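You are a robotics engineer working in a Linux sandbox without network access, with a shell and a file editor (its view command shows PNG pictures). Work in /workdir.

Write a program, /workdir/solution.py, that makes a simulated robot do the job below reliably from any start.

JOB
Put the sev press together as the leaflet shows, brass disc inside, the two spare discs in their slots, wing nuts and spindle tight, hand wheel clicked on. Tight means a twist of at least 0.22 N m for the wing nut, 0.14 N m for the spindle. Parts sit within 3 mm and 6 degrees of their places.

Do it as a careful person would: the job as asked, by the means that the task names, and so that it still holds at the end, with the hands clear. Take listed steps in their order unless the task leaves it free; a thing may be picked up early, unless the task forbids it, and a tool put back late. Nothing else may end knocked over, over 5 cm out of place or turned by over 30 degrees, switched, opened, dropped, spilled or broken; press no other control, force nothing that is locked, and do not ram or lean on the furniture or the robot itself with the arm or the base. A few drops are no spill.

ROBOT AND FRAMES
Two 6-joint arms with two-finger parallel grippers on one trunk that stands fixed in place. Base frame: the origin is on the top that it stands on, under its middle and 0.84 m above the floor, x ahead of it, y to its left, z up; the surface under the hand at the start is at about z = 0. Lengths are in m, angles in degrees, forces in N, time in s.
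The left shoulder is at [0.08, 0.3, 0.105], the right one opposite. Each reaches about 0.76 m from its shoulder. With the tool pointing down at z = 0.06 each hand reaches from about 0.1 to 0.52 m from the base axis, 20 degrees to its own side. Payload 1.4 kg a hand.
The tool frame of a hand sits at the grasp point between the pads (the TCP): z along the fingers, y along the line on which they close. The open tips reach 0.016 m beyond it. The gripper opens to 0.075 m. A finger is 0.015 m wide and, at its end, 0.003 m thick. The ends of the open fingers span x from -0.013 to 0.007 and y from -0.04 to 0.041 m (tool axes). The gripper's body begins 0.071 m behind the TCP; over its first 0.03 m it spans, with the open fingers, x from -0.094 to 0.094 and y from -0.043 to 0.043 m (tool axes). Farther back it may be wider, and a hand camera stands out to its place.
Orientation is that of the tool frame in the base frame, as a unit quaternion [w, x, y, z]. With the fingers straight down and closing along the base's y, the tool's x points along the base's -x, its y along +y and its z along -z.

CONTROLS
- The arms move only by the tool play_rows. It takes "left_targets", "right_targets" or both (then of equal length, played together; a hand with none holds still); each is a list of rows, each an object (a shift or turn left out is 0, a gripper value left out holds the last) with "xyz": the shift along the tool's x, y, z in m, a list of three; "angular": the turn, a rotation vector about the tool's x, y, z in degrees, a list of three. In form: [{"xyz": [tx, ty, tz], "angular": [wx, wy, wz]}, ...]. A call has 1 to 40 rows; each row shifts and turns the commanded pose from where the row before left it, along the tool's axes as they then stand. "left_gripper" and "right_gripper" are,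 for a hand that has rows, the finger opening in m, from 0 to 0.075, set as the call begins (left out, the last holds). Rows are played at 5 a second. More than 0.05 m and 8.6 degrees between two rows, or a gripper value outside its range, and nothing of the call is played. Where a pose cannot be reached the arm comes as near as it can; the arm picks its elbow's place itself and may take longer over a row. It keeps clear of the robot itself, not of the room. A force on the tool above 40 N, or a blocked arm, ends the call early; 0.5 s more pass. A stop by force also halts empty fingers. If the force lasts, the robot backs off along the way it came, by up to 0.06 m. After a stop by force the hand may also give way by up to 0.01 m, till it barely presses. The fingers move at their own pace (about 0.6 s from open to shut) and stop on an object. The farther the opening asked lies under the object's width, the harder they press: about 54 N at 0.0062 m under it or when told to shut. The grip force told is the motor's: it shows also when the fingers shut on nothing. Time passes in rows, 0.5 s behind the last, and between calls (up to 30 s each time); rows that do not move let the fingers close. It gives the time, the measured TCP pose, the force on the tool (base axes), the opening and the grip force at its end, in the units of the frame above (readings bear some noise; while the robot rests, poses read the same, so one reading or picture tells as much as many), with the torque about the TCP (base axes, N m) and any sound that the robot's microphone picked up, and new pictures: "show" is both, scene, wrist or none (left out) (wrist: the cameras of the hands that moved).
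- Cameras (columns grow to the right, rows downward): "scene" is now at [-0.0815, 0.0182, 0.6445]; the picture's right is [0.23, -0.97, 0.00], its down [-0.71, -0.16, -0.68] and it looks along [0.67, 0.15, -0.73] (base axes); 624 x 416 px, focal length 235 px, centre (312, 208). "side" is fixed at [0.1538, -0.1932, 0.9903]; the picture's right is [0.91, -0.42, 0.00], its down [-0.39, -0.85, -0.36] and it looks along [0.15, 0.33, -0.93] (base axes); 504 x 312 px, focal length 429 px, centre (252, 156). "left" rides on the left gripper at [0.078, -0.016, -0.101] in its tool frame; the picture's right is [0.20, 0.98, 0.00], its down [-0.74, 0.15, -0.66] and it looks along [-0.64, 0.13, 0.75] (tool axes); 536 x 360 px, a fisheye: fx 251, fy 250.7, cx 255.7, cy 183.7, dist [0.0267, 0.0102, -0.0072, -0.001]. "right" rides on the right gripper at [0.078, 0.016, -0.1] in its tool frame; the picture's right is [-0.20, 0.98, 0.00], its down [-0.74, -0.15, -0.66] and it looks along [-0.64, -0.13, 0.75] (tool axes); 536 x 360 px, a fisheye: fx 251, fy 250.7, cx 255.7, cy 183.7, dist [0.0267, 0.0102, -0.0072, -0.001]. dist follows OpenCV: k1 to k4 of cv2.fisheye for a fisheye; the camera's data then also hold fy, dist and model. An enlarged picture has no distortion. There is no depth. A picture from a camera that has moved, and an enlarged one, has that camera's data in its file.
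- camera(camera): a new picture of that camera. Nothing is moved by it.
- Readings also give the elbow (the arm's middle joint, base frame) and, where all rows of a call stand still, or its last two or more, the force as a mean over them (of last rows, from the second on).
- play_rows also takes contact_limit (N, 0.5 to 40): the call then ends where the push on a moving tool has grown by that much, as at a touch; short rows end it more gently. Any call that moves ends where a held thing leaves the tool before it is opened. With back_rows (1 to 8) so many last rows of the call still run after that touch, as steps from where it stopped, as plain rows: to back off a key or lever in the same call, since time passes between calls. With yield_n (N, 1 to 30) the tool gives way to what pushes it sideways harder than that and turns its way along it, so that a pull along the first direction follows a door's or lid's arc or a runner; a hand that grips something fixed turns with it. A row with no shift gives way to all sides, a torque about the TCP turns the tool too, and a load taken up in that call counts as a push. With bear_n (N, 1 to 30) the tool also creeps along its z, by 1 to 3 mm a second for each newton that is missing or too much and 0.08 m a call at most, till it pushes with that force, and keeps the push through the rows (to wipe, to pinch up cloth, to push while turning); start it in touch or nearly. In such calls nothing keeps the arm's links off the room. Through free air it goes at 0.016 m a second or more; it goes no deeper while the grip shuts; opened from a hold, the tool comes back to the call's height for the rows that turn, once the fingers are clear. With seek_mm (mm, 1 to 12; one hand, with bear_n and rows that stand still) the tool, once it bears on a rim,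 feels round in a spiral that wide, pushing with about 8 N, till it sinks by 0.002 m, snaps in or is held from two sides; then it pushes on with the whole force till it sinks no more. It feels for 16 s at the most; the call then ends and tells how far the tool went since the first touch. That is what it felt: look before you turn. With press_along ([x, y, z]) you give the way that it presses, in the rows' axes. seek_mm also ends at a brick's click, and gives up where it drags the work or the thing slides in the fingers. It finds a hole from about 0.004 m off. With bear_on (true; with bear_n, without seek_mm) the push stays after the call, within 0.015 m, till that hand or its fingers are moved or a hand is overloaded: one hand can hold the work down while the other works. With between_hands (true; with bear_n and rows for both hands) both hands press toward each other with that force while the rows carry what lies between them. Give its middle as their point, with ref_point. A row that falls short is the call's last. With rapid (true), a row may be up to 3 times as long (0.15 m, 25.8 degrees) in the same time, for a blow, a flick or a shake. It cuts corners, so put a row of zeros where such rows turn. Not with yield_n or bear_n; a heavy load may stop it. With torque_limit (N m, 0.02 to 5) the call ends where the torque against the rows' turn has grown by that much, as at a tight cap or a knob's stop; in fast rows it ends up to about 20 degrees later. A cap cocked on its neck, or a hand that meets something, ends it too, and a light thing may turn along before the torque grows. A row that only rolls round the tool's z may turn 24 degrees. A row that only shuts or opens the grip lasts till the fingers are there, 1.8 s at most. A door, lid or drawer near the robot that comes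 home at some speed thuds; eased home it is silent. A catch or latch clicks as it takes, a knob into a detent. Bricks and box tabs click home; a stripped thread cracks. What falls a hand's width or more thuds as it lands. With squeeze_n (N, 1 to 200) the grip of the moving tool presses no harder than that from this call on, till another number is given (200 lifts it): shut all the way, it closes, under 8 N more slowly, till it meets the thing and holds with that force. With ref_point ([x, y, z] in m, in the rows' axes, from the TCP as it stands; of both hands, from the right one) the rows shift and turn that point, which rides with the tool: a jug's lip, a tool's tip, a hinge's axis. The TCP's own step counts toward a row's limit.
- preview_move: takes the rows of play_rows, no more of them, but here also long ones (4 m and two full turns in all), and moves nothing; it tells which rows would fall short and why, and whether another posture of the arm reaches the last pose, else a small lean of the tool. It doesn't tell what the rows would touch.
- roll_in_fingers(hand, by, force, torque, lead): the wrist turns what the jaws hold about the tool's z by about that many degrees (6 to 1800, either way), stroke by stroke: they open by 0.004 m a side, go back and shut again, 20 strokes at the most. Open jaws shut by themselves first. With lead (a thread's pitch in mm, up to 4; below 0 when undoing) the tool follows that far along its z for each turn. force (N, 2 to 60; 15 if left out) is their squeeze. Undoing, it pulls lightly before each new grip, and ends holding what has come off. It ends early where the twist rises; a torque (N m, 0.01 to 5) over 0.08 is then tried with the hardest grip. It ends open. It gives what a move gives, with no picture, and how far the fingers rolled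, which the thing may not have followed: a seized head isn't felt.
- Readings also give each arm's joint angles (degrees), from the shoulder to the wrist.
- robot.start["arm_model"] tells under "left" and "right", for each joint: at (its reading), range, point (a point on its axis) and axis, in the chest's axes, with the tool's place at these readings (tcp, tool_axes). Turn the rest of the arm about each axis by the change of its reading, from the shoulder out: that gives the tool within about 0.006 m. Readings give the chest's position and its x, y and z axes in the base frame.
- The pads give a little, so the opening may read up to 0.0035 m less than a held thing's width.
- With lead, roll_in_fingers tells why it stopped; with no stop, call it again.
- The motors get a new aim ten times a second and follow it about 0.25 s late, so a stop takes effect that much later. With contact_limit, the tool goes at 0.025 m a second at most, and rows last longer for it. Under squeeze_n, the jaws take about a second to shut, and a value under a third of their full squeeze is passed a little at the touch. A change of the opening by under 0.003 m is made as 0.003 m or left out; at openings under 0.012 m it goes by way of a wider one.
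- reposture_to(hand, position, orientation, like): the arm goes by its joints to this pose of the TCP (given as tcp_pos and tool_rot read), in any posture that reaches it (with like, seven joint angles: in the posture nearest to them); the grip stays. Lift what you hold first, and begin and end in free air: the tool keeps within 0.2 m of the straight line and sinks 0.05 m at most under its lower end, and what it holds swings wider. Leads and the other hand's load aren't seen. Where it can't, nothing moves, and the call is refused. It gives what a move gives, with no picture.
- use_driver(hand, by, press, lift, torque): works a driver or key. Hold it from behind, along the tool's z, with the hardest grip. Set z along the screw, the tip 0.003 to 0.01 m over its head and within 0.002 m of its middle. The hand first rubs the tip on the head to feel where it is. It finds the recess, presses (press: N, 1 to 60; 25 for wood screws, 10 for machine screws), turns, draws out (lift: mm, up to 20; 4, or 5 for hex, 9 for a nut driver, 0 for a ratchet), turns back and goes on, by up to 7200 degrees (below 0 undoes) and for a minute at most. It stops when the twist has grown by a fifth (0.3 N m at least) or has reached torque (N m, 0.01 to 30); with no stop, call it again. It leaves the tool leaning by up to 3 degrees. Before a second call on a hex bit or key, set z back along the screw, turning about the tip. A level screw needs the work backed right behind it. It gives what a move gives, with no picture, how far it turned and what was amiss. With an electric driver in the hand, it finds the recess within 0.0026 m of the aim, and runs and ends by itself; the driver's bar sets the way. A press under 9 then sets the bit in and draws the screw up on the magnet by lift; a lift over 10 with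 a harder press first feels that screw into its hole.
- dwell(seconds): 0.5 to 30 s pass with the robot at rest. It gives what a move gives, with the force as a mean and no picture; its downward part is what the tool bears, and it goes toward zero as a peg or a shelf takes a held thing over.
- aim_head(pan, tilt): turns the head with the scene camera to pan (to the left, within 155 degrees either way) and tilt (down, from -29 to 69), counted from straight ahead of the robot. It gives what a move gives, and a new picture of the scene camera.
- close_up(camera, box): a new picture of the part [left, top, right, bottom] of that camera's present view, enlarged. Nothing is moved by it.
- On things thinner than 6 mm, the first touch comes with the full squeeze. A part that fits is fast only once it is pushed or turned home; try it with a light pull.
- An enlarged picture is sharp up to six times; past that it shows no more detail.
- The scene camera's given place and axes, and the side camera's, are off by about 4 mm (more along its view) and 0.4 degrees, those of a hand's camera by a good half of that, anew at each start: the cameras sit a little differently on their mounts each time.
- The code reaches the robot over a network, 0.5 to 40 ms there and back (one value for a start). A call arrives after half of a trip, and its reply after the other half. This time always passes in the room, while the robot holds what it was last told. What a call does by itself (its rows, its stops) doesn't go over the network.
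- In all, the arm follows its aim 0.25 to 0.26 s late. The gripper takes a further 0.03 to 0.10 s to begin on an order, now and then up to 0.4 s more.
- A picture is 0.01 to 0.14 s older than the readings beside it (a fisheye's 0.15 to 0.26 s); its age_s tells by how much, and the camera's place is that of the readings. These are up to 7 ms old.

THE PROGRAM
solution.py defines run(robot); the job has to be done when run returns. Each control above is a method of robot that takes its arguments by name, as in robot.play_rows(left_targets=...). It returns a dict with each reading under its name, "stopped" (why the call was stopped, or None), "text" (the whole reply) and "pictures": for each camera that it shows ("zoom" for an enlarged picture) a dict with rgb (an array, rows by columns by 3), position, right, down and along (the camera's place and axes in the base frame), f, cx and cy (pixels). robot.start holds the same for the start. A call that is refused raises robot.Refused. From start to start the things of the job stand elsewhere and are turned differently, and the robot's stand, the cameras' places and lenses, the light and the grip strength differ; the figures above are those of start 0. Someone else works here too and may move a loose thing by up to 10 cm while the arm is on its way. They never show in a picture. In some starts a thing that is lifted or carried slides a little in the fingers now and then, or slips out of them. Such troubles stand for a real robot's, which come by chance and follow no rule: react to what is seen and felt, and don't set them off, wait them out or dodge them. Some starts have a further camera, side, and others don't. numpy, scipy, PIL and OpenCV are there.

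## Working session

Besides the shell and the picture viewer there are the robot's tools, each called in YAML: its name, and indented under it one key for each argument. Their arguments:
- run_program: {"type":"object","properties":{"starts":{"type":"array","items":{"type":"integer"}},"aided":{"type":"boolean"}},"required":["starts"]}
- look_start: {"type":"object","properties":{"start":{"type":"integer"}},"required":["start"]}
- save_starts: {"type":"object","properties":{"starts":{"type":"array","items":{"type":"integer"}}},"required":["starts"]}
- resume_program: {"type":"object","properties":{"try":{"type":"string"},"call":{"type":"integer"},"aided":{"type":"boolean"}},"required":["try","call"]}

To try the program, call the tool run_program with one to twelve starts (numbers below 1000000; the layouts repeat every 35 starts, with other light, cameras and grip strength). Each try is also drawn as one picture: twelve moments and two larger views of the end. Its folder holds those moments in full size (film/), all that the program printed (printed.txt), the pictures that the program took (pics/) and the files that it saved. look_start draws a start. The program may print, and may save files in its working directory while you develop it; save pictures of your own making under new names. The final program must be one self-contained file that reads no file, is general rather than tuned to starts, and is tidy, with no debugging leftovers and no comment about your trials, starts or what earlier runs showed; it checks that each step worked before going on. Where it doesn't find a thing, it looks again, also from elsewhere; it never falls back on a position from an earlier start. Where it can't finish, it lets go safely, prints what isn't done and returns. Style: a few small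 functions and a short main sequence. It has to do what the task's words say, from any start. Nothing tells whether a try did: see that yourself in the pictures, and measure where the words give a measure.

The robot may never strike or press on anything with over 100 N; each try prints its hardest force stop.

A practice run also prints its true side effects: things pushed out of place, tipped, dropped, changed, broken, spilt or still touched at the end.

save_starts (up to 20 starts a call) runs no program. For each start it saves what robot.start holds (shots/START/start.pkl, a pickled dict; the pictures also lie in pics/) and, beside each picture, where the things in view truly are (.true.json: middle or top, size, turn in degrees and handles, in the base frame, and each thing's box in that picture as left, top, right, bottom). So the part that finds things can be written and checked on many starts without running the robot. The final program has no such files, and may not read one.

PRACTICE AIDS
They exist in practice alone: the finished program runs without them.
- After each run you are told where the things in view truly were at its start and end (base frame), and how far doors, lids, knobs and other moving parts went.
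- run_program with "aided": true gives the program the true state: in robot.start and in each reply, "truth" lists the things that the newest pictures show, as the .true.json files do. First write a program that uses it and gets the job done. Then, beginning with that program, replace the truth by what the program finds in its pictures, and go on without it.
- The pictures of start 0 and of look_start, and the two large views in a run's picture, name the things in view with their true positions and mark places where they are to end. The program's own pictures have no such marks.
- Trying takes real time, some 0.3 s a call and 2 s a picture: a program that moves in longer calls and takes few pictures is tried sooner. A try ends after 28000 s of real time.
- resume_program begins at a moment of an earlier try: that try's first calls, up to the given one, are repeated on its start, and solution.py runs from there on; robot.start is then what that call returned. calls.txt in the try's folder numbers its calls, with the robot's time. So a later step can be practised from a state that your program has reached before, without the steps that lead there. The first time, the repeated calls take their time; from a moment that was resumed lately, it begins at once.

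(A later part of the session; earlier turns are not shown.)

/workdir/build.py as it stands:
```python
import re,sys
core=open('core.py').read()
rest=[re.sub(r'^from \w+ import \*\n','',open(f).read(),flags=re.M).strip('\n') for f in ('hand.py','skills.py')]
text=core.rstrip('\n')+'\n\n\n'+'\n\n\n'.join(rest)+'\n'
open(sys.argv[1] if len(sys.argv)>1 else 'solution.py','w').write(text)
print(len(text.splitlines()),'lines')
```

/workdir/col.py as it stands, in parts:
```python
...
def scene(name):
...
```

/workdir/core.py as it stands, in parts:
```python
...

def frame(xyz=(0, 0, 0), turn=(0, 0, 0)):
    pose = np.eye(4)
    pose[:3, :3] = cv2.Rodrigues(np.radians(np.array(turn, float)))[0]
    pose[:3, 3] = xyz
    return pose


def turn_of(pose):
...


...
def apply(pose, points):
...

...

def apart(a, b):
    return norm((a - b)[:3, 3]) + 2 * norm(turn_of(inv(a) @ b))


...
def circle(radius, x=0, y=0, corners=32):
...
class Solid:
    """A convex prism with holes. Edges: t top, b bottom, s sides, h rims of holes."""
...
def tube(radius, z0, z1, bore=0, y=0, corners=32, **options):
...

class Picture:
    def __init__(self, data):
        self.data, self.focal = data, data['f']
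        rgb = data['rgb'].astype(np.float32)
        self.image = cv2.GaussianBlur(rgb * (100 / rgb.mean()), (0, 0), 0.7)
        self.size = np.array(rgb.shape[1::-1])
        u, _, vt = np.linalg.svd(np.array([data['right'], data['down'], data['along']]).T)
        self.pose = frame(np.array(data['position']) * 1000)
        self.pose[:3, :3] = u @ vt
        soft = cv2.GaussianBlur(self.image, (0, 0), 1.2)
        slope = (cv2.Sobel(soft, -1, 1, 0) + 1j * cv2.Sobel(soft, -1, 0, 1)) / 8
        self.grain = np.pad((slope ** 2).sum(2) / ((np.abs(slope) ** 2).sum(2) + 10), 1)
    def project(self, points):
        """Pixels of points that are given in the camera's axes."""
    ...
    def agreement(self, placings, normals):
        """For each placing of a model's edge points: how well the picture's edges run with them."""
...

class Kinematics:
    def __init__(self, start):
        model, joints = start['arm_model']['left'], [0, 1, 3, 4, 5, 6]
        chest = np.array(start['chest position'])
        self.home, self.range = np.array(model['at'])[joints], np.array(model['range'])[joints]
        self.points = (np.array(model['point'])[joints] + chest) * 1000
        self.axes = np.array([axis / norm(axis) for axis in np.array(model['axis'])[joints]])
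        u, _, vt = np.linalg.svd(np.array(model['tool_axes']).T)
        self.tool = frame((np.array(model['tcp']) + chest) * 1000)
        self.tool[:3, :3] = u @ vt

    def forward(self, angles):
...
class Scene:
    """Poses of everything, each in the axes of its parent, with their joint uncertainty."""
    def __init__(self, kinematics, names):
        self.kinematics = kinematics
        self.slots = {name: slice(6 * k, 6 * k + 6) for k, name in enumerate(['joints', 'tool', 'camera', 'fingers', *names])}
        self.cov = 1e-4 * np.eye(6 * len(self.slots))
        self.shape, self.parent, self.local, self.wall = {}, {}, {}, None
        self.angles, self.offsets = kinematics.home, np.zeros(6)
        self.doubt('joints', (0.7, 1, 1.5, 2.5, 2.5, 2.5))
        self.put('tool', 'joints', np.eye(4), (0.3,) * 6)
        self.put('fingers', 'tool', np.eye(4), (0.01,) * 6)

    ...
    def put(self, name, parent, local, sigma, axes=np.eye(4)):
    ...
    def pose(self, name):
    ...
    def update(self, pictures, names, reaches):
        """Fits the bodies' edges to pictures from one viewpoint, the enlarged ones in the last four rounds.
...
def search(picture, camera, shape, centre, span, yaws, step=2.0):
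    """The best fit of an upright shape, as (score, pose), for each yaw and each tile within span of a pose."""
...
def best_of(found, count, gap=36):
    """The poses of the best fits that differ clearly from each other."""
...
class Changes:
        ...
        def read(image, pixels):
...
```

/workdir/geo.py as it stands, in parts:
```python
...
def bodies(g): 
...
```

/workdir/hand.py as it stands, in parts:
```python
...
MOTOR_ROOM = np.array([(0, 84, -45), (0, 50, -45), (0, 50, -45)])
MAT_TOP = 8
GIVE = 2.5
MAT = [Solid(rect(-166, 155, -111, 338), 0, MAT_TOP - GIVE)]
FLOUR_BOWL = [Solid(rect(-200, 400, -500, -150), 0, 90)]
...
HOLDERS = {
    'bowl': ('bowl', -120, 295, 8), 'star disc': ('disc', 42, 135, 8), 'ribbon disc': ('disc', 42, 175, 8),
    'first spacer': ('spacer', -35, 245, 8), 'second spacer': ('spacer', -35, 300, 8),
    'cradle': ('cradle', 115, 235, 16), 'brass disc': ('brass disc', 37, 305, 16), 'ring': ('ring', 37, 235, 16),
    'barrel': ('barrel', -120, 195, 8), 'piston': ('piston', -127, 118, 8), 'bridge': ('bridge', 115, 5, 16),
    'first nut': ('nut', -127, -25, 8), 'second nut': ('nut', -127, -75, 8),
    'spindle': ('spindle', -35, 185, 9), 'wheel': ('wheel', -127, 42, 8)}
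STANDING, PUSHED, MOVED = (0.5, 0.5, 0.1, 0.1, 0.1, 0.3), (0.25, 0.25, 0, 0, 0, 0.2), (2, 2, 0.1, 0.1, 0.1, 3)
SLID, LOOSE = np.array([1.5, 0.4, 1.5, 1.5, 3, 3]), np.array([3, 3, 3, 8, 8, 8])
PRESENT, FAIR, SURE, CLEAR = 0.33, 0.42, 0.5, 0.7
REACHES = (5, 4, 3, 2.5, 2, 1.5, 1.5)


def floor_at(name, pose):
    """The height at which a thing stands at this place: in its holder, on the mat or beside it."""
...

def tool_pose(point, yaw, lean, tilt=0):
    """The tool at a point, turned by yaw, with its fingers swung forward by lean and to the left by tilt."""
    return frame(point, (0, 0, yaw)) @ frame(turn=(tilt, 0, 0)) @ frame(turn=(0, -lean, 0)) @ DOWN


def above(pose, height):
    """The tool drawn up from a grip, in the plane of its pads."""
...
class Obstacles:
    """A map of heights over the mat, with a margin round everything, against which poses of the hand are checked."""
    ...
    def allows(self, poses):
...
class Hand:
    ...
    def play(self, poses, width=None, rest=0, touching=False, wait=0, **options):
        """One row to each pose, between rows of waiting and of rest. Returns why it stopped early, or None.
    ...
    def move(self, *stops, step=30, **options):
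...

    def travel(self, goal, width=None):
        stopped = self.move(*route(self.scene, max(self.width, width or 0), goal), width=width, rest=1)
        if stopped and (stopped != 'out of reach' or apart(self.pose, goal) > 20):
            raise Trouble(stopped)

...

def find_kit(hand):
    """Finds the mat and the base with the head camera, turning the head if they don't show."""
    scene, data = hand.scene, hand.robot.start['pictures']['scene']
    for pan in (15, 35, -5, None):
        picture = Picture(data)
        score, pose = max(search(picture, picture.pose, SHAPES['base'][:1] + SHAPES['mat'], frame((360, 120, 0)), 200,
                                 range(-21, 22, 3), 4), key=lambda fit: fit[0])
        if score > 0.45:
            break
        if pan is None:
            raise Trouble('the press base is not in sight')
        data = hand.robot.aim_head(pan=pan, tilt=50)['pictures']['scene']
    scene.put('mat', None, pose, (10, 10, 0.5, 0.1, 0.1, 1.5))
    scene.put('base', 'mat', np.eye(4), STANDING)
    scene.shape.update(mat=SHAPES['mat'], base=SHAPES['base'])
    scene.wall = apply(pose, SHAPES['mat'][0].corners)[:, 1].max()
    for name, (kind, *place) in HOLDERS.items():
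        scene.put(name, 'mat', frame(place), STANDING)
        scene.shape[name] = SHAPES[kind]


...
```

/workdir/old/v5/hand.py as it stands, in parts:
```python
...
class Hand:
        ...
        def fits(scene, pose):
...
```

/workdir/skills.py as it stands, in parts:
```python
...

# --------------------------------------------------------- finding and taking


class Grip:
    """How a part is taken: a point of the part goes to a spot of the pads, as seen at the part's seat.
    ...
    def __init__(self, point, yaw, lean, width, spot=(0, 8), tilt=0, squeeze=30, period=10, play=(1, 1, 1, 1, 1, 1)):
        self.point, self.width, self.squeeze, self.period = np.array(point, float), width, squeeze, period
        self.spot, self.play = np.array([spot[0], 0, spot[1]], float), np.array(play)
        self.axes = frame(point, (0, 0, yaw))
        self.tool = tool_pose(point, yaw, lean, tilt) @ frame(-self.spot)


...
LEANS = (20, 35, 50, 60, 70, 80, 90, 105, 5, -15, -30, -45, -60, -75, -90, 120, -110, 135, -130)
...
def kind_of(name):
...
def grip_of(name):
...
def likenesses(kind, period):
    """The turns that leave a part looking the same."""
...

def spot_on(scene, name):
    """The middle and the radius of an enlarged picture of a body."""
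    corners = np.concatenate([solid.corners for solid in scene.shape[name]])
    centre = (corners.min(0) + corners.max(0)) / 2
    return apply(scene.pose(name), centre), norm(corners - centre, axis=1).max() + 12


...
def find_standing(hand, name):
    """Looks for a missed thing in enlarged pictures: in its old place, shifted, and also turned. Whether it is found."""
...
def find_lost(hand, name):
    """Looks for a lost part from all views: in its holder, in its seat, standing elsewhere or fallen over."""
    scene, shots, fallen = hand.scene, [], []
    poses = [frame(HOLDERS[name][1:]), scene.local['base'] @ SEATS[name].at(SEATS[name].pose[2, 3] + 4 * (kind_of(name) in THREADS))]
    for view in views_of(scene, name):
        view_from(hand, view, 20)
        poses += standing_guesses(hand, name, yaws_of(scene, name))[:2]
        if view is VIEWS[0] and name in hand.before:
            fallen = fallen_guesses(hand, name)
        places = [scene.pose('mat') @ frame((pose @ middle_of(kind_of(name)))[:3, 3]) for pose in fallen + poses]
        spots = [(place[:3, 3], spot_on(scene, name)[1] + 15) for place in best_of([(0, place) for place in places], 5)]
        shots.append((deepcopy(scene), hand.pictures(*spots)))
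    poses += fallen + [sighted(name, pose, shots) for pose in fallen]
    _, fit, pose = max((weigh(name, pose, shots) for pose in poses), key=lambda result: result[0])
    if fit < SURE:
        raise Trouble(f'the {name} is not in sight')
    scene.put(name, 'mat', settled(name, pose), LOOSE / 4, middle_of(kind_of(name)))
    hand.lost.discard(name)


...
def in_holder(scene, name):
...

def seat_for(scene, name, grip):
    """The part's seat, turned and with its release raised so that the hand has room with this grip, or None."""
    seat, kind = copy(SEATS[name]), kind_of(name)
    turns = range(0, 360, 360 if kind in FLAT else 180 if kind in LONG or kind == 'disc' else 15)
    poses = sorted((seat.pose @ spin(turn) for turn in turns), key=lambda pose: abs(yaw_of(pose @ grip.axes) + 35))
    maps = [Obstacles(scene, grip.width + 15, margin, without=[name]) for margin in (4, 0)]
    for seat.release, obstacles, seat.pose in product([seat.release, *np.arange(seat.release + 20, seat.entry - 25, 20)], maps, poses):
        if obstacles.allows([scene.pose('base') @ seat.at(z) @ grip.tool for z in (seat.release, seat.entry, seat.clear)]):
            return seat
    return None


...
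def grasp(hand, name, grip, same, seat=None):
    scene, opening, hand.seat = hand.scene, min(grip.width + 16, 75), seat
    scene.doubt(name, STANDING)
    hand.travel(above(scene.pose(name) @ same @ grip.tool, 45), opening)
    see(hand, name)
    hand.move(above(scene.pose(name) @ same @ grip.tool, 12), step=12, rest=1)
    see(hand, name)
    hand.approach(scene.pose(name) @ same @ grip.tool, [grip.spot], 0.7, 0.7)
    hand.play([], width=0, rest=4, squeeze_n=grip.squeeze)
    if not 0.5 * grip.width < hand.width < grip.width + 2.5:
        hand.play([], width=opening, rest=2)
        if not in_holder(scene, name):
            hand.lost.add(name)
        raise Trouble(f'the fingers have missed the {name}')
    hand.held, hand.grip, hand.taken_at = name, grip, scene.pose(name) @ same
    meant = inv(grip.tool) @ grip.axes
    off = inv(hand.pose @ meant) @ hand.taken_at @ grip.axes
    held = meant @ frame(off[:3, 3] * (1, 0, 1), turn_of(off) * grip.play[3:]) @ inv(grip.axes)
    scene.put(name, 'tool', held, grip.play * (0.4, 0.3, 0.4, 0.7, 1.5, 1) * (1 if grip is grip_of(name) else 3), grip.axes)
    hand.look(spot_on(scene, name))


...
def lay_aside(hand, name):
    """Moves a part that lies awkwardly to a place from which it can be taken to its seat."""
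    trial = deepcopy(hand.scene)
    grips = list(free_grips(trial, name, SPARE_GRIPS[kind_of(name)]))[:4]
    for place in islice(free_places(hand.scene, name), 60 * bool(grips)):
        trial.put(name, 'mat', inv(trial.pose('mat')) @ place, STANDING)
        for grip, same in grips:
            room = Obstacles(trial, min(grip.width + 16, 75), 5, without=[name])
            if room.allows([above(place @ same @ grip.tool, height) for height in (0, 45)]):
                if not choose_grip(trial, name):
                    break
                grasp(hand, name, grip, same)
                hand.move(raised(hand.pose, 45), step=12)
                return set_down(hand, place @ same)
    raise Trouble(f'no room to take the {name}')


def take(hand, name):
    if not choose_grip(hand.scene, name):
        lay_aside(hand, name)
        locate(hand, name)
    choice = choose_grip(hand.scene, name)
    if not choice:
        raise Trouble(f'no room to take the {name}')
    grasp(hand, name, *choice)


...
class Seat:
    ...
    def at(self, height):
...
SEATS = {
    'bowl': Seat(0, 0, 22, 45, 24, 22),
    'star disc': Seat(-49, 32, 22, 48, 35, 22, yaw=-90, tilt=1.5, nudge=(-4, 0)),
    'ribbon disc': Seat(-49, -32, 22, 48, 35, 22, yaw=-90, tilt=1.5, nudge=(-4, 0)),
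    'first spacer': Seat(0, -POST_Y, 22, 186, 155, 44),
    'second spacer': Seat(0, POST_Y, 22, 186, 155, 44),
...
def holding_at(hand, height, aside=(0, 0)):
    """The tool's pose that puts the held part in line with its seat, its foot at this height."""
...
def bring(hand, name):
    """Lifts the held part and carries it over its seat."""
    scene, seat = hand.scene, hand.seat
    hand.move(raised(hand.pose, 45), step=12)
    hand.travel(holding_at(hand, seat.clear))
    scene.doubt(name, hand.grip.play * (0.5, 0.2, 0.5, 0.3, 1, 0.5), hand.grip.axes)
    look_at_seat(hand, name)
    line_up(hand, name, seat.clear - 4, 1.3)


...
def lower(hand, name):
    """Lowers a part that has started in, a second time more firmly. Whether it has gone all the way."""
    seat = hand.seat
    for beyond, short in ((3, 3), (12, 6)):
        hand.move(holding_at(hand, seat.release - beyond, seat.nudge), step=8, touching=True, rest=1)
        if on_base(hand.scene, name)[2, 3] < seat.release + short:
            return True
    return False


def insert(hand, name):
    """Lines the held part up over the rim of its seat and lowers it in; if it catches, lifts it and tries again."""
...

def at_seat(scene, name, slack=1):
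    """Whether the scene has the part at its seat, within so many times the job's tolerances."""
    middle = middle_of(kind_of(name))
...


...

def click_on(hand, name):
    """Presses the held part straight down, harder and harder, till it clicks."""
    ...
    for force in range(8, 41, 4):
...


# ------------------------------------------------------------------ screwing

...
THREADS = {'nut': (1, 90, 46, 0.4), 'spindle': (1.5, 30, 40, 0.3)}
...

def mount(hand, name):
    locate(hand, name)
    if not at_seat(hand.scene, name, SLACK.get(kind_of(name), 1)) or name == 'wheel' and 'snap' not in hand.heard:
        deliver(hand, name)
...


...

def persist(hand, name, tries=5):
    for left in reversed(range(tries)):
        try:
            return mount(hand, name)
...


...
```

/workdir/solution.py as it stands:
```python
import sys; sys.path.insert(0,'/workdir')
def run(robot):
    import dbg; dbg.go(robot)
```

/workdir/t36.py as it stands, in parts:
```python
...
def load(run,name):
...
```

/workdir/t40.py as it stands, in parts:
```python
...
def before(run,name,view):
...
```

```bash
cd /workdir && for d in runs/038_* runs/039_* runs/040_*; do echo "$d find_standing:$(grep -c find_standing $d/looks.txt) lost:$(grep -c RAISED $d/trace.txt) $(cat $d/printed.txt | tr '\n' '|' | cut -c1-220)"; done; for d in runs/040_*; do echo $d $(grep -E "twist" $d/trace.txt | awk '{for(i=1;i<=NF;i++) if($i ~ /^Tz/) print substr($i,3)}' | awk '$1>0.3{printf "%s ",$1}'); done; python - <<'E'
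import json,glob
f=sorted(glob.glob('/workdir/shots/0/pics/*.true.json'))[0]
print(json.dumps(json.load(open(f)))[:1200])
E
```

```text
runs/038_start28 find_standing:0 lost:1 barrel: it has slipped from the fingers|The press is put together.|
runs/038_start29 find_standing:0 lost:0 The press is put together.|
runs/038_start30 find_standing:0 lost:2 first spacer: it has slipped from the fingers|second spacer: it has slipped from the fingers|The press is put together.|
runs/038_start31 find_standing:0 lost:0 spindle: the spindle does not get tight|spindle: the spindle is not where it was thought to be|STOP 1115 out of reach|spindle: the spindle is not in sight|spindle: the spindle is not in sight|Stopped: the spindle is not 
runs/038_start32 find_standing:0 lost:2 bowl: it has slipped from the fingers|wheel: it has slipped from the fingers|The press is put together.|
runs/038_start33 find_standing:1 lost:0 STOP 972 stopped in row 8 (left hand): the arm was blocked; the commanded pose is now the measured |STOP 974 stopped in row 4 (left hand): the arm was blocked; the commanded pose is now the measured |STOP 976 stopped in 
runs/038_start34 find_standing:1 lost:0 The press is put together.|
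runs/038_start35 find_standing:0 lost:0 The press is put together.|
runs/038_start36 find_standing:1 lost:2 second spacer: it has slipped from the fingers|brass disc: it has slipped from the fingers|The press is put together.|
runs/038_start37 find_standing:0 lost:0 The press is put together.|
runs/039_start38 find_standing:0 lost:0 The press is put together.|
runs/039_start39 find_standing:0 lost:0 The press is put together.|
runs/039_start40 find_standing:5 lost:0 The press is put together.|
runs/039_start41 find_standing:0 lost:1 second spacer: it has slipped from the fingers|The press is put together.|
runs/039_start42 find_standing:0 lost:0 STOP 775 stopped in row 8 (left hand): the held thing left the tool; the commanded pose is now the |STOP 788 stopped in row 3 (left hand): the held thing left the tool; the commanded pose is now the |STOP 797 stopped in 
runs/039_start43 find_standing:0 lost:0 The press is put together.|
runs/039_start44 find_standing:1 lost:0 second spacer: no free way|The press is put together.|
runs/039_start45 find_standing:0 lost:0 The press is put together.|
runs/039_start46 find_standing:2 lost:0 The press is put together.|
runs/039_start47 find_standing:0 lost:0 The press is put together.|
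runs/040_start48 find_standing:0 lost:0 The press is put together.|
runs/040_start49 find_standing:0 lost:0 The press is put together.|
runs/040_start50 find_standing:0 lost:0 The press is put together.|
runs/040_start51 find_standing:0 lost:0 The press is put together.|
runs/040_start52 find_standing:0 lost:0 The press is put together.|
runs/040_start53 find_standing:1 lost:0 The press is put together.|
runs/040_start54 find_standing:1 lost:0 The press is put together.|
runs/040_start55 find_standing:0 lost:0 The press is put together.|
runs/040_start56 find_standing:0 lost:0 The press is put together.|
runs/040_start57 find_standing:0 lost:0 The press is put together.|
runs/040_start48 0.31 0.38 0.36 0.43 0.48 0.33 0.38 0.38 0.5 0.49 0.42 0.41
runs/040_start49 0.32 0.34 0.4 0.42 0.39 0.5 0.53 0.35 0.36 0.4 0.5 0.59 0.43 0.44
runs/040_start50 0.38 0.35 0.41 0.48 0.36 0.38 0.45 0.51 0.36 0.34
runs/040_start51 0.32 0.47 0.46 0.31 0.38 0.37 0.44 0.47 0.37 0.48
runs/040_start52 0.34 0.39 0.57 0.41 0.35 0.41 0.45 0.55 0.49
runs/040_start53 0.47 0.32 0.36 0.44 0.43 0.33 0.39 0.39 0.46 0.51 0.33 0.56
runs/040_start54 0.32 0.39 0.42 0.54 0.33 0.34 0.42 0.35 0.49 0.58 0.32 0.51
runs/040_start55 0.32 0.44 0.51 0.32 0.34 0.39 0.32 0.46 0.49 0.42 0.51
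runs/040_start56 0.33 0.34 0.42 0.39 0.48 0.49 0.32 0.34 0.32 0.41 0.39 0.52 0.51 0.39 0.36
runs/040_start57 0.31 0.44 0.36 0.44 0.45 0.36 0.37 0.42 0.42 0.46 0.55
{"time_s": 0.0, "things": [{"name": "press base", "centre": [0.369, 0.083, 0.092], "size": [0.17, 0.115, 0.169], "yaw": -90.0, "tilt": 0, "foot_top_z": [0.008, 0.177], "box": [-36, -75, 162, 135]}, {"name": "catch bowl", "centre": [0.256, 0.377, 0.021], "size": [0.072, 0.07, 0.027], "yaw": -90.0, "tilt": 0, "foot_top_z": [0.008, 0.035], "box": [343, -86, 476, 42]}, {"name": "black spacer", "centre": [0.341, 0.382, 0.033], "size": [0.02, 0.019, 0.05], "yaw": -90.0, "tilt": 0, "foot_top_z": [0.008, 0.058], "box": [355, 52, 406, 96]}, {"name": "black spacer", "centre": [0.341, 0.327, 0.033], "size": [0.02, 0.019, 0.05], "yaw": -90.0, "tilt": 0, "foot_top_z": [0.008, 0.058], "box": [298, 32, 341, 71]}, {"name": "disc cradle", "centre": [0.491, 0.318, 0.026], "size": [0.152, 0.06, 0.019], "yaw": -90.0, "tilt": 0, "foot_top_z": [0.016, 0.035], "box": [187, 158, 316, 212]}, {"name": "brass sev disc", "centre": [0.413, 0.388, 0.018], "size": [0.051, 0.051, 0.003], "yaw": -90.0, "tilt": 0, "foot_top_z": [0.016, 0.019], "box": [318, 111, 370, 159]}, {"name": "steel star disc", "centre": [0.418, 0.218, 0.033], "size": [0.051, 0.051, 0.003], "yaw": -180.0, "tilt": 90, "foot_top_z": [0.006, 0.0
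```

View /workdir/runs/040_start55/film.png

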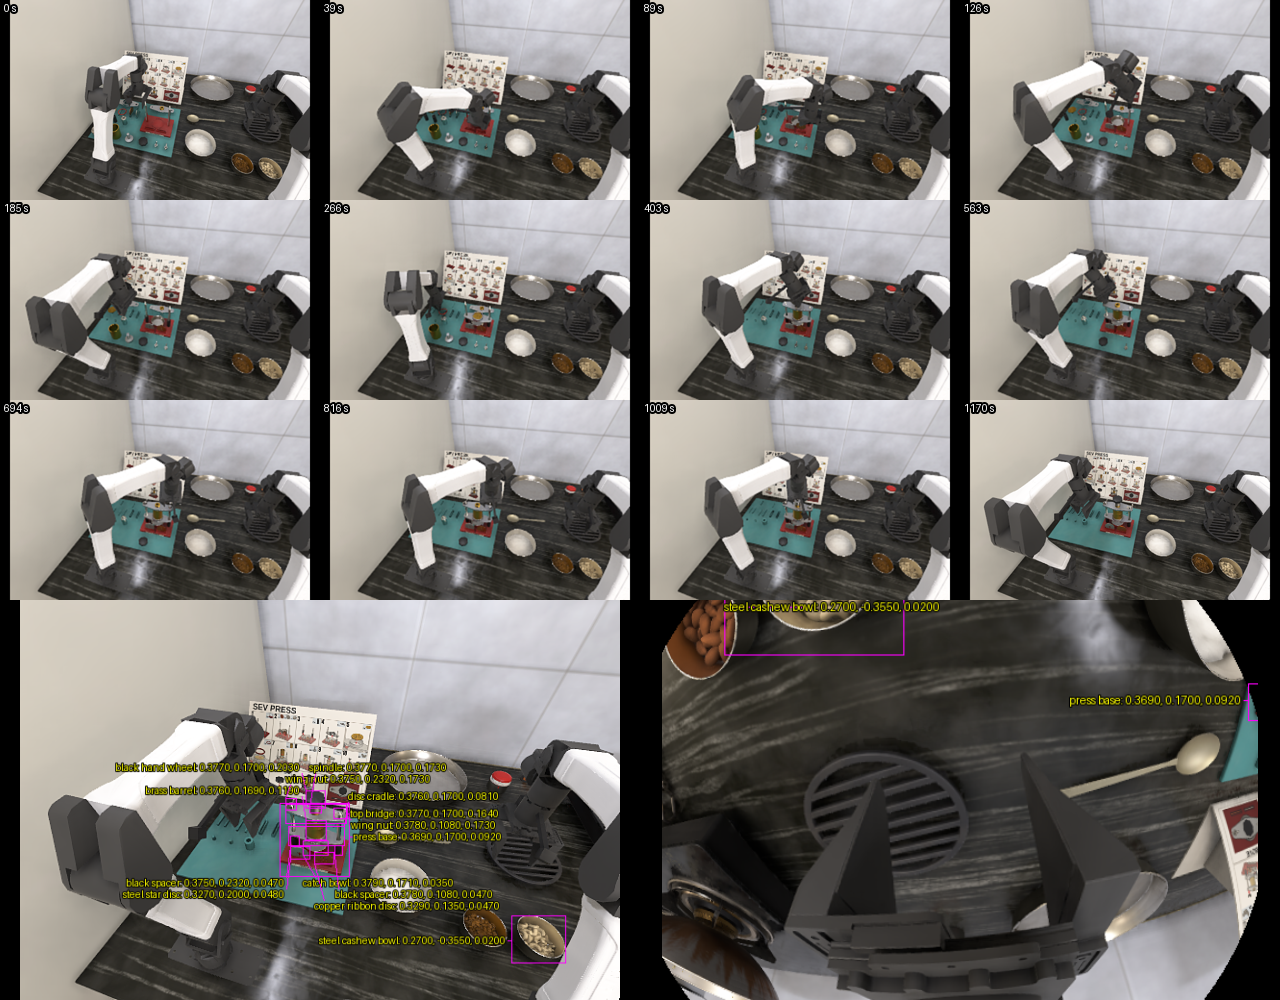

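```bash
cd /workdir && for d in runs/039_start40 runs/039_start46 runs/040_start53 runs/040_start54 runs/038_start34; do echo == $d; grep -B1 find_standing $d/looks.txt | cut -c1-260 | head -8; done; python build.py tmp/final.py; python - <<'E'
import ast,re,collections
src=open('/workdir/tmp/final.py').read(); t=ast.parse(src)
words=collections.Counter(re.findall(r'[A-Za-z_]\w*',src))
defs=[n.name for n in ast.walk(t) if isinstance(n,(ast.FunctionDef,ast.ClassDef))]
names=[x.id for n in t.body if isinstance(n,ast.Assign) for tg in n.targets for x in ast.walk(tg) if isinstance(x,ast.Name)]
imps=[a.asname or a.name for n in t.body if isinstance(n,(ast.Import,ast.ImportFrom)) for a in n.names]
print('unused',[d for d in defs+names+imps if words[d]<2])
print('twice only',[d for d in defs+names if words[d]==2].__len__(), 'of',len(defs+names))
L=sorted(((n.end_lineno-n.lineno+1,n.name) for n in ast.walk(t) if isinstance(n,ast.FunctionDef)),reverse=True); print(L[:12], len(L))
print('long lines',[(i+1,len(l)) for i,l in enumerate(src.splitlines()) if len(l)>125])
for n in ast.walk(t):
    if isinstance(n,ast.FunctionDef):
        used={x.id for x in ast.walk(n) if isinstance(x,ast.Name) and isinstance(x.ctx,ast.Load)}
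        st={x.id for x in ast.walk(n) if isinstance(x,ast.Name) and isinstance(x.ctx,ast.Store)}|{a.arg for a in n.args.args}
        u=st-used-{'_','self'}
        if u: print(n.name,u)
E
```

```text
== runs/039_start40
look 113 view_from t=628 d=[-0.25  0.16 -0.11  0.03 -0.17  0.04] barel:69 basse:60 bowwl:73 brige:78 crale:64 firer:83 matat:75 ribsc:58 secut:64 secer:84 spile:69 stasc:58 wheel:5
look 114 find_standing t=628 d=[-0.36  0.2   0.44  0.03 -0.05  0.  ] barel:65 basse:60 bowwl:68 brige:76 crale:66 firer:78 matat:82 ribsc:58 secut:69 secer:81 spile:71 stasc:59 wheel:3
look 115 find_standing t=628 d=[-0.05  0.04 -0.02  0.01  0.02  0.  ] barel:65 basse:62 bowwl:73 brige:76 crale:66 firer:82 matat:82 ribsc:58 secut:67 secer:82 spile:71 stasc:58 wheel:82
look 116 find_standing t=628 d=[-0.23  0.04  0.21  0.05  0.05  0.03] barel:72 basse:53 bowwl:73 brige:75 crale:67 firer:83 matat:80 ribsc:61 secut:70 secer:94 spile:69 stasc:43 wheel:17
look 117 find_standing t=628 d=[ 0.01  0.02  0.01  0.   -0.    0.01] barel:66 basse:58 bowwl:67 brige:75 crale:63 firer:82 matat:84 ribsc:60 secut:66 secer:84 spile:70 stasc:56 wheel:20
look 118 find_standing t=628 d=[-0.15 -0.19 -0.14 -0.07  0.07  0.  ] barel:68 basse:55 bowwl:65 brige:75 crale:65 firer:91 matat:84 ribsc:77 secut:69 secer:85 spile:68 stasc:31 wheel:26
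== runs/039_start46
look 5 view_from t=10 d=[ 0.45 -0.15 -0.34  0.14 -0.05  0.1 ] barel:78 basse:62 bowwl:75 brasc:81 brige:57 crale:54 firut:72 firer:70 matat:82 pison:72 ribsc:56 rinng:68 secut:69 secer:65 spile:67 stasc:26 wheel:86
look 6 find_standing t=10 d=[ 0.1  -0.04 -0.06 -0.04 -0.05  0.01] barel:78 basse:60 bowwl:76 brasc:81 brige:67 crale:67 firut:71 firer:71 matat:87 pison:72 ribsc:79 rinng:68 secut:65 secer:66 spile:77 stasc:70 wheel:85
--
look 13 view_from t=46 d=[ 0.35 -0.04 -0.43 -0.08 -0.08  0.08] barel:78 basse:59 bowwl:70 brasc:81 brige:57 crale:53 firut:71 firer:71 matat:78 pison:67 ribsc:67 rinng:69 secut:70 secer:67 spile:61 stasc:32 wheel:83
look 14 find_standing t=46 d=[ 0.1  -0.07 -0.17 -0.05 -0.04  0.  ] barel:78 basse:57 bowwl:70 brasc:82 brige:66 crale:67 firut:72 firer:72 matat:83 pison:68 ribsc:80 rinng:69 secut:70 secer:68 spile:77 stasc:74 wheel:83
== runs/040_start53
look 5 view_from t=10 d=[ 0.2  -0.74 -0.17  0.17 -0.15  0.52] barel:79 basse:60 bowwl:70 brasc:77 brige:53 crale:53 firut:67 firer:71 matat:80 pison:67 ribsc:52 rinng:66 secut:69 secer:69 spile:72 stasc:16 wheel:84
look 6 find_standing t=10 d=[ 0.18  0.05 -0.17 -0.07 -0.02 -0.09] barel:79 basse:60 bowwl:67 brasc:78 brige:65 crale:67 firut:68 firer:61 matat:86 pison:65 ribsc:77 rinng:65 secut:70 secer:62 spile:79 stasc:63 wheel:81
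== runs/040_start54
look 5 view_from t=14 d=[ 0.05 -0.47 -0.25  0.11 -0.24  0.19] barel:78 basse:67 bowwl:78 brasc:79 brige:57 crale:57 firut:75 firer:81 matat:78 pison:71 ribsc:64 rinng:79 secut:70 secer:80 spile:76 stasc:26 wheel:85
look 6 find_standing t=14 d=[-0.04 -0.12  0.03 -0.   -0.03  0.07] barel:79 basse:65 bowwl:78 brasc:79 brige:68 crale:70 firut:75 firer:83 matat:86 pison:71 ribsc:80 rinng:79 secut:67 secer:80 spile:80 stasc:67 wheel:86
== runs/038_start34
look 5 view_from t=10 d=[ 0.42 -0.82  0.1   0.21 -0.07  0.32] barel:77 basse:60 bowwl:66 brasc:77 brige:56 crale:47 firut:73 firer:70 matat:81 pison:69 ribsc:56 rinng:67 secut:68 secer:63 spile:67 stasc:24 wheel:81
look 6 find_standing t=10 d=[ 0.13 -0.01 -0.25 -0.1  -0.14 -0.01] barel:79 basse:59 bowwl:66 brasc:77 brige:62 crale:63 firut:71 firer:69 matat:86 pison:71 ribsc:76 rinng:69 secut:66 secer:63 spile:78 stasc:62 wheel:79
1576 lines
unused []
twice only 52 of 202
[(26, 'update'), (23, 'screw_down'), (21, 'play'), (20, 'grasp'), (19, 'locate'), (19, 'find_kit'), (18, 'find_lost'), (17, 'hides'), (15, 'twist'), (15, 'route'), (15, 'match'), (15, 'lay_aside')] 152
long lines [(354, 126), (451, 128), (541, 131), (926, 128), (969, 131), (970, 129), (1067, 133), (1093, 129), (1094, 133), (1115, 135), (1127, 128), (1374, 130)]
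dip {'scene'}
segments {'eye'}
hides {'eye'}
```

```bash
cd /workdir && awk 'length>120{print FILENAME":"FNR": "$0}' core.py hand.py skills.py
```

```text
core.py:123:             return np.where(slope < 0, t, 0).max(1).clip(0), np.minimum(np.where(slope > 0, t, 1e9).min(1), length[near])
core.py:184:     'bowl': [Solid(circle(30.1), 2.2, 26.3, [circle(35.2)], top=circle(36.05), edges='tbs'), tube(28.85, 0, 3.1, edges='t')],
core.py:230:         flat = (np.dstack(np.meshgrid(*map(np.arange, self.size))) + 0.5 - (self.data['cx'], self.data['cy'])) / self.focal
core.py:354:         self.slots = {name: slice(6 * k, 6 * k + 6) for k, name in enumerate(['joints', 'tool', 'camera', 'fingers', *names])}
core.py:411:             slope = np.stack([((picture.project(seen + e) - pixels) * normals).sum(1) for e in np.eye(3) / 100], 1) * 100
core.py:451:                 scores = picture.agreement(apply(pose @ frame(turn=turn), points) + (shifts @ pose[:3, :3].T)[:, None], normals)
core.py:501:     """What is new in a picture of the hand camera, apart from some bodies. Each picture comes with its camera's pose."""
core.py:541:         scores = read(self.gain, cells).sum(1) + 1.5 * (read(self.grain, picture.project(points)) @ (normals @ (1, -1j)) ** 2).real
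skills.py:46:     'bridge': [Grip((0, 0, 14), yaw, lean, 25.8, spot=(2, 13), period=180) for yaw in range(-90, 91, 20) for lean in LEANS[:2]],
skills.py:89:     return best_of([(score, pose) for centre in centres for score, pose in search(*hand.shot, scene.shape[name], centre, 110, yaws)
skills.py:90:                     if abs(floor_at(name, pose) - pose[2, 3]) < 1 and all(norm(pose[:2, 3] - place) > 15 for place in taken)], 4)
skills.py:104:     """Looks for a missed thing in enlarged pictures: in its old place, shifted, and also turned. Whether it is found."""
skills.py:123:         for way, roll in product(np.linspace(0, 360, 1 + int(360 * np.sin(np.radians(tilt)) / step), endpoint=False), rolls):
skills.py:129:     """The likeliest poses of a lost part, on the mat or up on the press, where the view has changed since it was seen."""
skills.py:157:     """Fits a guess to the first view, and moves it along the line of sight to where the other views bear it out best."""
skills.py:187:     poses = [frame(HOLDERS[name][1:]), scene.local['base'] @ SEATS[name].at(SEATS[name].pose[2, 3] + 4 * (kind_of(name) in THREADS))]
skills.py:213:             hand.before.update({thing: hand.shot for thing in loose if fits.get(thing, 0) > PRESENT and in_holder(scene, thing)})
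skills.py:214:         missed = [thing for thing in ('base', *loose) if fits.get(thing, thing != name) < PRESENT and not find_standing(hand, thing)]
skills.py:235:     for seat.release, obstacles, seat.pose in product([seat.release, *np.arange(seat.release + 20, seat.entry - 25, 20)], maps, poses):
skills.py:236:         if obstacles.allows([scene.pose('base') @ seat.at(z) @ grip.tool for z in (seat.release, seat.entry, seat.clear)]):
skills.py:242:     """Those of the grips that the hand can take, the roomiest first, each with the turn of the part at which it fits."""
skills.py:245:         maps = {width: Obstacles(scene, min(width + 16, 75), margin, without) for width in {grip.width for grip in grips}}
skills.py:247:             for same in sorted(likenesses(kind_of(name), grip.period), key=lambda same: norm(turn_of(part @ same @ grip.axes))):
skills.py:256:     """A grip that serves both where the part is and at its seat, the usual one if possible: (grip, turn, seat) or None."""
skills.py:289:     scene.put(name, 'tool', held, grip.play * (0.4, 0.3, 0.4, 0.7, 1.5, 1) * (1 if grip is grip_of(name) else 3), grip.axes)
skills.py:494:     hand.move(*[frame((x, y, 0)) @ goal for x, y in circle(4.5, corners=8)[[*range(8)] * 2]], goal, step=3, touching=True, rest=1)
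```

```bash
cd /workdir && cat > tmp/tidy1.py <<'E'
def edit(path, pairs):
    s=open(path).read()
    for a,b in pairs:
        assert s.count(a)==1,(path,s.count(a),a)
        s=s.replace(a,b)
    open(path,'w').write(s)

edit('core.py',[
('''            return np.where(slope < 0, t, 0).max(1).clip(0), np.minimum(np.where(slope > 0, t, 1e9).min(1), length[near])
''','''            first, last = np.where(slope < 0, t, 0).max(1), np.where(slope > 0, t, 1e9).min(1)
            return first.clip(0), np.minimum(last, length[near])
'''),
('''top=circle(36.05), edges='tbs'), tube(28.85''','''top=circle(36.05), edges='tbs'),
             tube(28.85'''),
('''        flat = (np.dstack(np.meshgrid(*map(np.arange, self.size))) + 0.5 - (self.data['cx'], self.data['cy'])) / self.focal
''','''        pixels = np.dstack(np.meshgrid(*map(np.arange, self.size))) + 0.5
        flat = (pixels - (self.data['cx'], self.data['cy'])) / self.focal
'''),
('''        self.kinematics = kinematics
        self.slots = {name: slice(6 * k, 6 * k + 6) for k, name in enumerate(['joints', 'tool', 'camera', 'fingers', *names])}
''','''        self.kinematics, names = kinematics, ['joints', 'tool', 'camera', 'fingers', *names]
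        self.slots = {name: slice(6 * k, 6 * k + 6) for k, name in enumerate(names)}
'''),
('''            slope = np.stack([((picture.project(seen + e) - pixels) * normals).sum(1) for e in np.eye(3) / 100], 1) * 100
''','''            nudged = picture.project(seen + np.eye(3)[:, None] / 100)
            slope = ((nudged - pixels) * normals).sum(2).T * 100
'''),
('''                scores = picture.agreement(apply(pose @ frame(turn=turn), points) + (shifts @ pose[:3, :3].T)[:, None], normals)
                scores -= 0.005 * (norm(shifts, axis=1) + norm(turn) / 2)
''','''                placings = apply(pose @ frame(turn=turn), points) + (shifts @ pose[:3, :3].T)[:, None]
                scores = picture.agreement(placings, normals) - 0.005 * (norm(shifts, axis=1) + norm(turn) / 2)
'''),
('''    """What is new in a picture of the hand camera, apart from some bodies. Each picture comes with its camera's pose."""''',
 '''    """What is new in a picture since an earlier one, apart from some bodies. Each comes with its camera's pose."""'''),
('''        scores = read(self.gain, cells).sum(1) + 1.5 * (read(self.grain, picture.project(points)) @ (normals @ (1, -1j)) ** 2).real
''','''        edges = (read(self.grain, picture.project(points)) @ (normals @ (1, -1j)) ** 2).real
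        scores = read(self.gain, cells).sum(1) + 1.5 * edges
'''),
('''def frame(xyz=(0, 0, 0), turn=(0, 0, 0)):
''','''def frame(xyz=(0, 0, 0), turn=(0, 0, 0)):
    """A pose from a place and a rotation vector."""
'''),
('''def apart(a, b):
''','''def apart(a, b):
    """How far two poses differ, with a degree counted as 2 mm."""
'''),
('''class Picture:
''','''class Picture:
    """A camera's picture with its lens, and the direction of the edges in it."""

'''),
('''class Kinematics:
''','''class Kinematics:
    """The left arm's six joints."""

'''),
])

edit('hand.py',[
('''STANDING, PUSHED, MOVED = (0.5''','''
# Uncertainties of a pose: along and about x, y and z.
STANDING, PUSHED, MOVED = (0.5'''),
('''PRESENT, FAIR, SURE, CLEAR = 0.33, 0.42, 0.5, 0.7
REACHES = (5, 4, 3, 2.5, 2, 1.5, 1.5)
''','''# Grades of a model's fit to a picture, and how many pixels away an edge is sought in each round of fitting.
PRESENT, FAIR, SURE, CLEAR = 0.33, 0.42, 0.5, 0.7
REACHES = (5, 4, 3, 2.5, 2, 1.5, 1.5)
'''),
('''MAT_TOP = 8
GIVE = 2.5
MAT = ''','''
# What the hand keeps out of, in the mat's axes. The finger tips may graze the ground by GIVE.
MAT_TOP, GIVE = 8, 2.5
MAT = '''),
('''def tool_pose(point, yaw, lean, tilt=0):''','''# ----------------------------------------------------------- moving the hand

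def tool_pose(point, yaw, lean, tilt=0):'''),
('''def find_kit(hand):''','''# ------------------------------------------------------- surveying the table

def find_kit(hand):'''),
('''    def travel(self, goal, width=None):
''','''    def travel(self, goal, width=None):
        """Goes to a pose through free air."""
'''),
])

edit('skills.py',[
('''# --------------------------------------------------------- finding and taking


class Grip:''','''# -------------------------------------------------------------------- grips

class Grip:'''),
('''period=180) for yaw in range(-90, 91, 20) for lean in LEANS[:2]],''','''period=180)
               for yaw in range(-90, 91, 20) for lean in LEANS[:2]],'''),
('''def spot_on(scene, name):''','''# ------------------------------------------------------------------- finding

def spot_on(scene, name):'''),
('''    return best_of([(score, pose) for centre in centres for score, pose in search(*hand.shot, scene.shape[name], centre, 110, yaws)
                    if abs(floor_at(name, pose) - pose[2, 3]) < 1 and all(norm(pose[:2, 3] - place) > 15 for place in taken)], 4)
''','''    found = [fit for centre in centres for fit in search(*hand.shot, scene.shape[name], centre, 110, yaws)]
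    return best_of([(score, pose) for score, pose in found if abs(floor_at(name, pose) - pose[2, 3]) < 1
                    and all(norm(pose[:2, 3] - place) > 15 for place in taken)], 4)
'''),
('''"""Looks for a missed thing in enlarged pictures: in its old place, shifted, and also turned. Whether it is found."""''',
 '''"""Looks closely for a missed thing: in its old place, shifted, and also turned. Whether it is found."""'''),
('''        for way, roll in product(np.linspace(0, 360, 1 + int(360 * np.sin(np.radians(tilt)) / step), endpoint=False), rolls):
''','''        ways = np.linspace(0, 360, 1 + int(360 * np.sin(np.radians(tilt)) / step), endpoint=False)
        for way, roll in product(ways, rolls):
'''),
('''"""The likeliest poses of a lost part, on the mat or up on the press, where the view has changed since it was seen."""''',
 '''"""The likeliest poses of a lost part, on the mat or up on the press, where the view has changed."""'''),
('''"""Fits a guess to the first view, and moves it along the line of sight to where the other views bear it out best."""''',
 '''"""Fits a guess to the first view, and moves it along the line of sight to where the others agree best."""'''),
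('''    scene, shots, fallen = hand.scene, [], []
    poses = [frame(HOLDERS[name][1:]), scene.local['base'] @ SEATS[name].at(SEATS[name].pose[2, 3] + 4 * (kind_of(name) in THREADS))]
''','''    scene, seat, shots, fallen = hand.scene, SEATS[name], [], []
    poses = [frame(HOLDERS[name][1:]), scene.local['base'] @ seat.at(seat.pose[2, 3] + 4 * (kind_of(name) in THREADS))]
'''),
('''            hand.before.update({thing: hand.shot for thing in loose if fits.get(thing, 0) > PRESENT and in_holder(scene, thing)})
        missed = [thing for thing in ('base', *loose) if fits.get(thing, thing != name) < PRESENT and not find_standing(hand, thing)]
''','''            hand.before.update({thing: hand.shot for thing in loose
                                if fits.get(thing, 0) > PRESENT and in_holder(scene, thing)})
        missed = [thing for thing in ('base', *loose)
                  if fits.get(thing, thing != name) < PRESENT and not find_standing(hand, thing)]
'''),
('''def seat_for(scene, name, grip):''','''# -------------------------------------------------------------------- taking

def seat_for(scene, name, grip):'''),
('''    for seat.release, obstacles, seat.pose in product([seat.release, *np.arange(seat.release + 20, seat.entry - 25, 20)], maps, poses):
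        if obstacles.allows([scene.pose('base') @ seat.at(z) @ grip.tool for z in (seat.release, seat.entry, seat.clear)]):
            return seat
''','''    releases = [seat.release, *np.arange(seat.release + 20, seat.entry - 25, 20)]
    for seat.release, room, seat.pose in product(releases, maps, poses):
        if room.allows([scene.pose('base') @ seat.at(z) @ grip.tool for z in (seat.release, seat.entry, seat.clear)]):
            return seat
'''),
('''"""Those of the grips that the hand can take, the roomiest first, each with the turn of the part at which it fits."""''',
 '''"""The grips that the hand can take, the roomiest first, each with the turn of the part at which it fits."""'''),
('''        maps = {width: Obstacles(scene, min(width + 16, 75), margin, without) for width in {grip.width for grip in grips}}
        for grip in grips[:]:
            for same in sorted(likenesses(kind_of(name), grip.period), key=lambda same: norm(turn_of(part @ same @ grip.axes))):
                tool = part @ same @ grip.tool
                if abs(tool[2, 1]) < 0.8 and maps[grip.width].allows([above(tool, height) for height in (0, 20, 45)]):
''','''        maps = {opening: Obstacles(scene, opening, margin, without) for opening in {grip.opening for grip in grips}}
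        for grip in grips[:]:
            turns = likenesses(kind_of(name), grip.period)
            for same in sorted(turns, key=lambda same: norm(turn_of(part @ same @ grip.axes))):
                tool = part @ same @ grip.tool
                if abs(tool[2, 1]) < 0.8 and maps[grip.opening].allows([above(tool, height) for height in (0, 20, 45)]):
'''),
('''        self.axes = frame(point, (0, 0, yaw))
''','''        self.axes, self.opening = frame(point, (0, 0, yaw)), min(width + 16, 75)
'''),
('''Obstacles(trial, min(grip.width + 16, 75), 5, without=[name])''','''Obstacles(trial, grip.opening, 5, without=[name])'''),
('''"""A grip that serves both where the part is and at its seat, the usual one if possible: (grip, turn, seat) or None."""''',
 '''"""A grip that serves both where the part is and at its seat, if possible the usual one: (grip, turn, seat)."""'''),
('''    scene, opening, hand.seat = hand.scene, min(grip.width + 16, 75), seat
''','''    """Comes down on the part by sight, shuts the fingers and learns how it sits between them."""
    scene, hand.seat = hand.scene, seat
'''),
('''same @ grip.tool, 45), opening)''','''same @ grip.tool, 45), grip.opening)'''),
('''hand.play([], width=opening, rest=2)
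        if not in_holder''','''hand.play([], width=grip.opening, rest=2)
        if not in_holder'''),
('''    scene.put(name, 'tool', held, grip.play * (0.4, 0.3, 0.4, 0.7, 1.5, 1) * (1 if grip is grip_of(name) else 3), grip.axes)
''','''    sigma = grip.play * (0.4, 0.3, 0.4, 0.7, 1.5, 1) * (1 if grip is grip_of(name) else 3)
    scene.put(name, 'tool', held, sigma, grip.axes)
'''),
('''    hand.move(*[frame((x, y, 0)) @ goal for x, y in circle(4.5, corners=8)[[*range(8)] * 2]], goal, step=3, touching=True, rest=1)
''','''    lap = [frame((x, y, 0)) @ goal for x, y in circle(4.5, corners=8)]
    hand.move(*lap, *lap, goal, step=3, touching=True, rest=1)
'''),
('''    scene, seat = hand.scene, hand.seat
    hand.move(holding_at(hand, seat.entry + 4), step=6)''','''    seat = hand.seat
    hand.move(holding_at(hand, seat.entry + 4), step=6)'''),
('''def mount(hand, name):
''','''def mount(hand, name):
    """One step of the leaflet: finds the part, puts it in its place and checks it there."""
'''),
('''def persist(hand, name, tries=5):
''','''def persist(hand, name, tries=5):
    """Mounts a part; after any trouble it lets go, looks anew and starts the step again."""
'''),
('''def take(hand, name):
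''','''def take(hand, name):
    """Picks the part up in a grip that will do at its seat."""
'''),
('''def at_seat(scene, name, slack=1):''','''# ------------------------------------------------------------------ checking

def at_seat(scene, name, slack=1):'''),
])
# click_on belongs with placing
s=open('skills.py').read()
a=s.index('def click_on(hand, name):'); b=s.index('# ------------------------------------------------------------------ screwing')
block=s[a:b]; s=s[:a]+s[b:]
m='# ------------------------------------------------------------------ checking'
s=s.replace(m,block+m)
open('skills.py','w').write(s)
import re
for f in ('core.py','hand.py','skills.py'):
    s=open(f).read()
    s=re.sub(r'^# -+ (.*)$',lambda m:'# '+'-'*(76-len(m[1]))+' '+m[1],s,flags=re.M)
    open(f,'w').write(s)
E
python tmp/tidy1.py && awk 'length>120{print FILENAME":"FNR": "$0}' core.py hand.py skills.py; python build.py tmp/final.py; grep -n '^# --' tmp/final.py; grep -n "min(grip.width + 16\|opening" skills.py | cut -c1-150
python - <<'E'
# the tidied filter must give the same result as before
import sys,pickle,importlib.util,numpy as np,re
sys.path.insert(0,'/workdir')
import skills as K, core as C
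src=open('/workdir/old/core_v8.py').read(); old={}; exec(src,old)
d=pickle.load(open('/workdir/runs/040_start55/ov/020.pkl','rb'))
res=[]
for measure,slides,hides in ((C.Scene.measure,C.Scene.slides,C.Solid.hides),(old['Scene'].measure,old['Scene'].slides,old['Solid'].hides)):
    C.Scene.measure,C.Scene.slides,C.Solid.hides=measure,slides,hides
    S=pickle.loads(d['before'])['scene']; pics=[C.Picture(p) for p in d['pics']]
    f=S.update(pics,[n for n in S.shape if n!='fingers'],K.REACHES); res.append((f,S.offsets))
print(max(abs(res[0][0][k]-res[1][0][k]) for k in res[0][0]),np.abs(res[0][1]-res[1][1]).max())
E
```

```text
1614 lines
25:# -------------------------------------------------------------------- geometry
149:# ----------------------------------------------------------- shapes of the kit
206:# -------------------------------------------------------------------- pictures
296:# ------------------------------------------------------------------------- arm
356:# ----------------------------------------------------------------------- scene
556:# --------------------------------------------------------------------- the kit
598:# ------------------------------------------------------------- moving the hand
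845:# --------------------------------------------------------- surveying the table
903:# ----------------------------------------------------------------------- grips
975:# --------------------------------------------------------------------- finding
1135:# ---------------------------------------------------------------------- taking
1266:# --------------------------------------------------------------------- placing
1396:# -------------------------------------------------------------------- checking
1444:# -------------------------------------------------------------------- screwing
1535:# --------------------------------------------------------------------- the job
14:        self.axes, self.opening = frame(point, (0, 0, yaw)), min(width + 16, 75)
254:        maps = {opening: Obstacles(scene, opening, margin, without) for opening in {grip.opening for grip in grips}}
259:                if abs(tool[2, 1]) < 0.8 and maps[grip.opening].allows([above(tool, height) for height in (0, 20, 45)]):
285:    hand.travel(above(scene.pose(name) @ same @ grip.tool, 45), grip.opening)
292:        hand.play([], width=grip.opening, rest=2)
345:            room = Obstacles(trial, grip.opening, 5, without=[name])
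546:# Pitch, the turn after which a grip fits again, the opening that clears the part, and the torque to reach.
613:    pitch, _, opening, _ = THREADS[kind_of(name)]
618:        hand.travel(raised(round_axis(scene, name, middle + 44), 30), opening)
627:        swing(hand, name, tool_yaw(hand), middle + 44, width=opening, wait=1, rest=1)
0.0 0.0
```

```bash
cd /workdir && cp solution.py old/dev_wrapper.py && python build.py && cp solution.py old/sol_v9.py && python -c "
import ast;ast.parse(open('solution.py').read())" && grep -n "open(\|import " solution.py
```

```text
1614 lines
7:from contextlib import suppress
8:from copy import copy, deepcopy
9:from itertools import islice, product
11:import cv2
12:import numpy as np
13:from numpy.linalg import inv, norm
14:from scipy.spatial import ConvexHull
```

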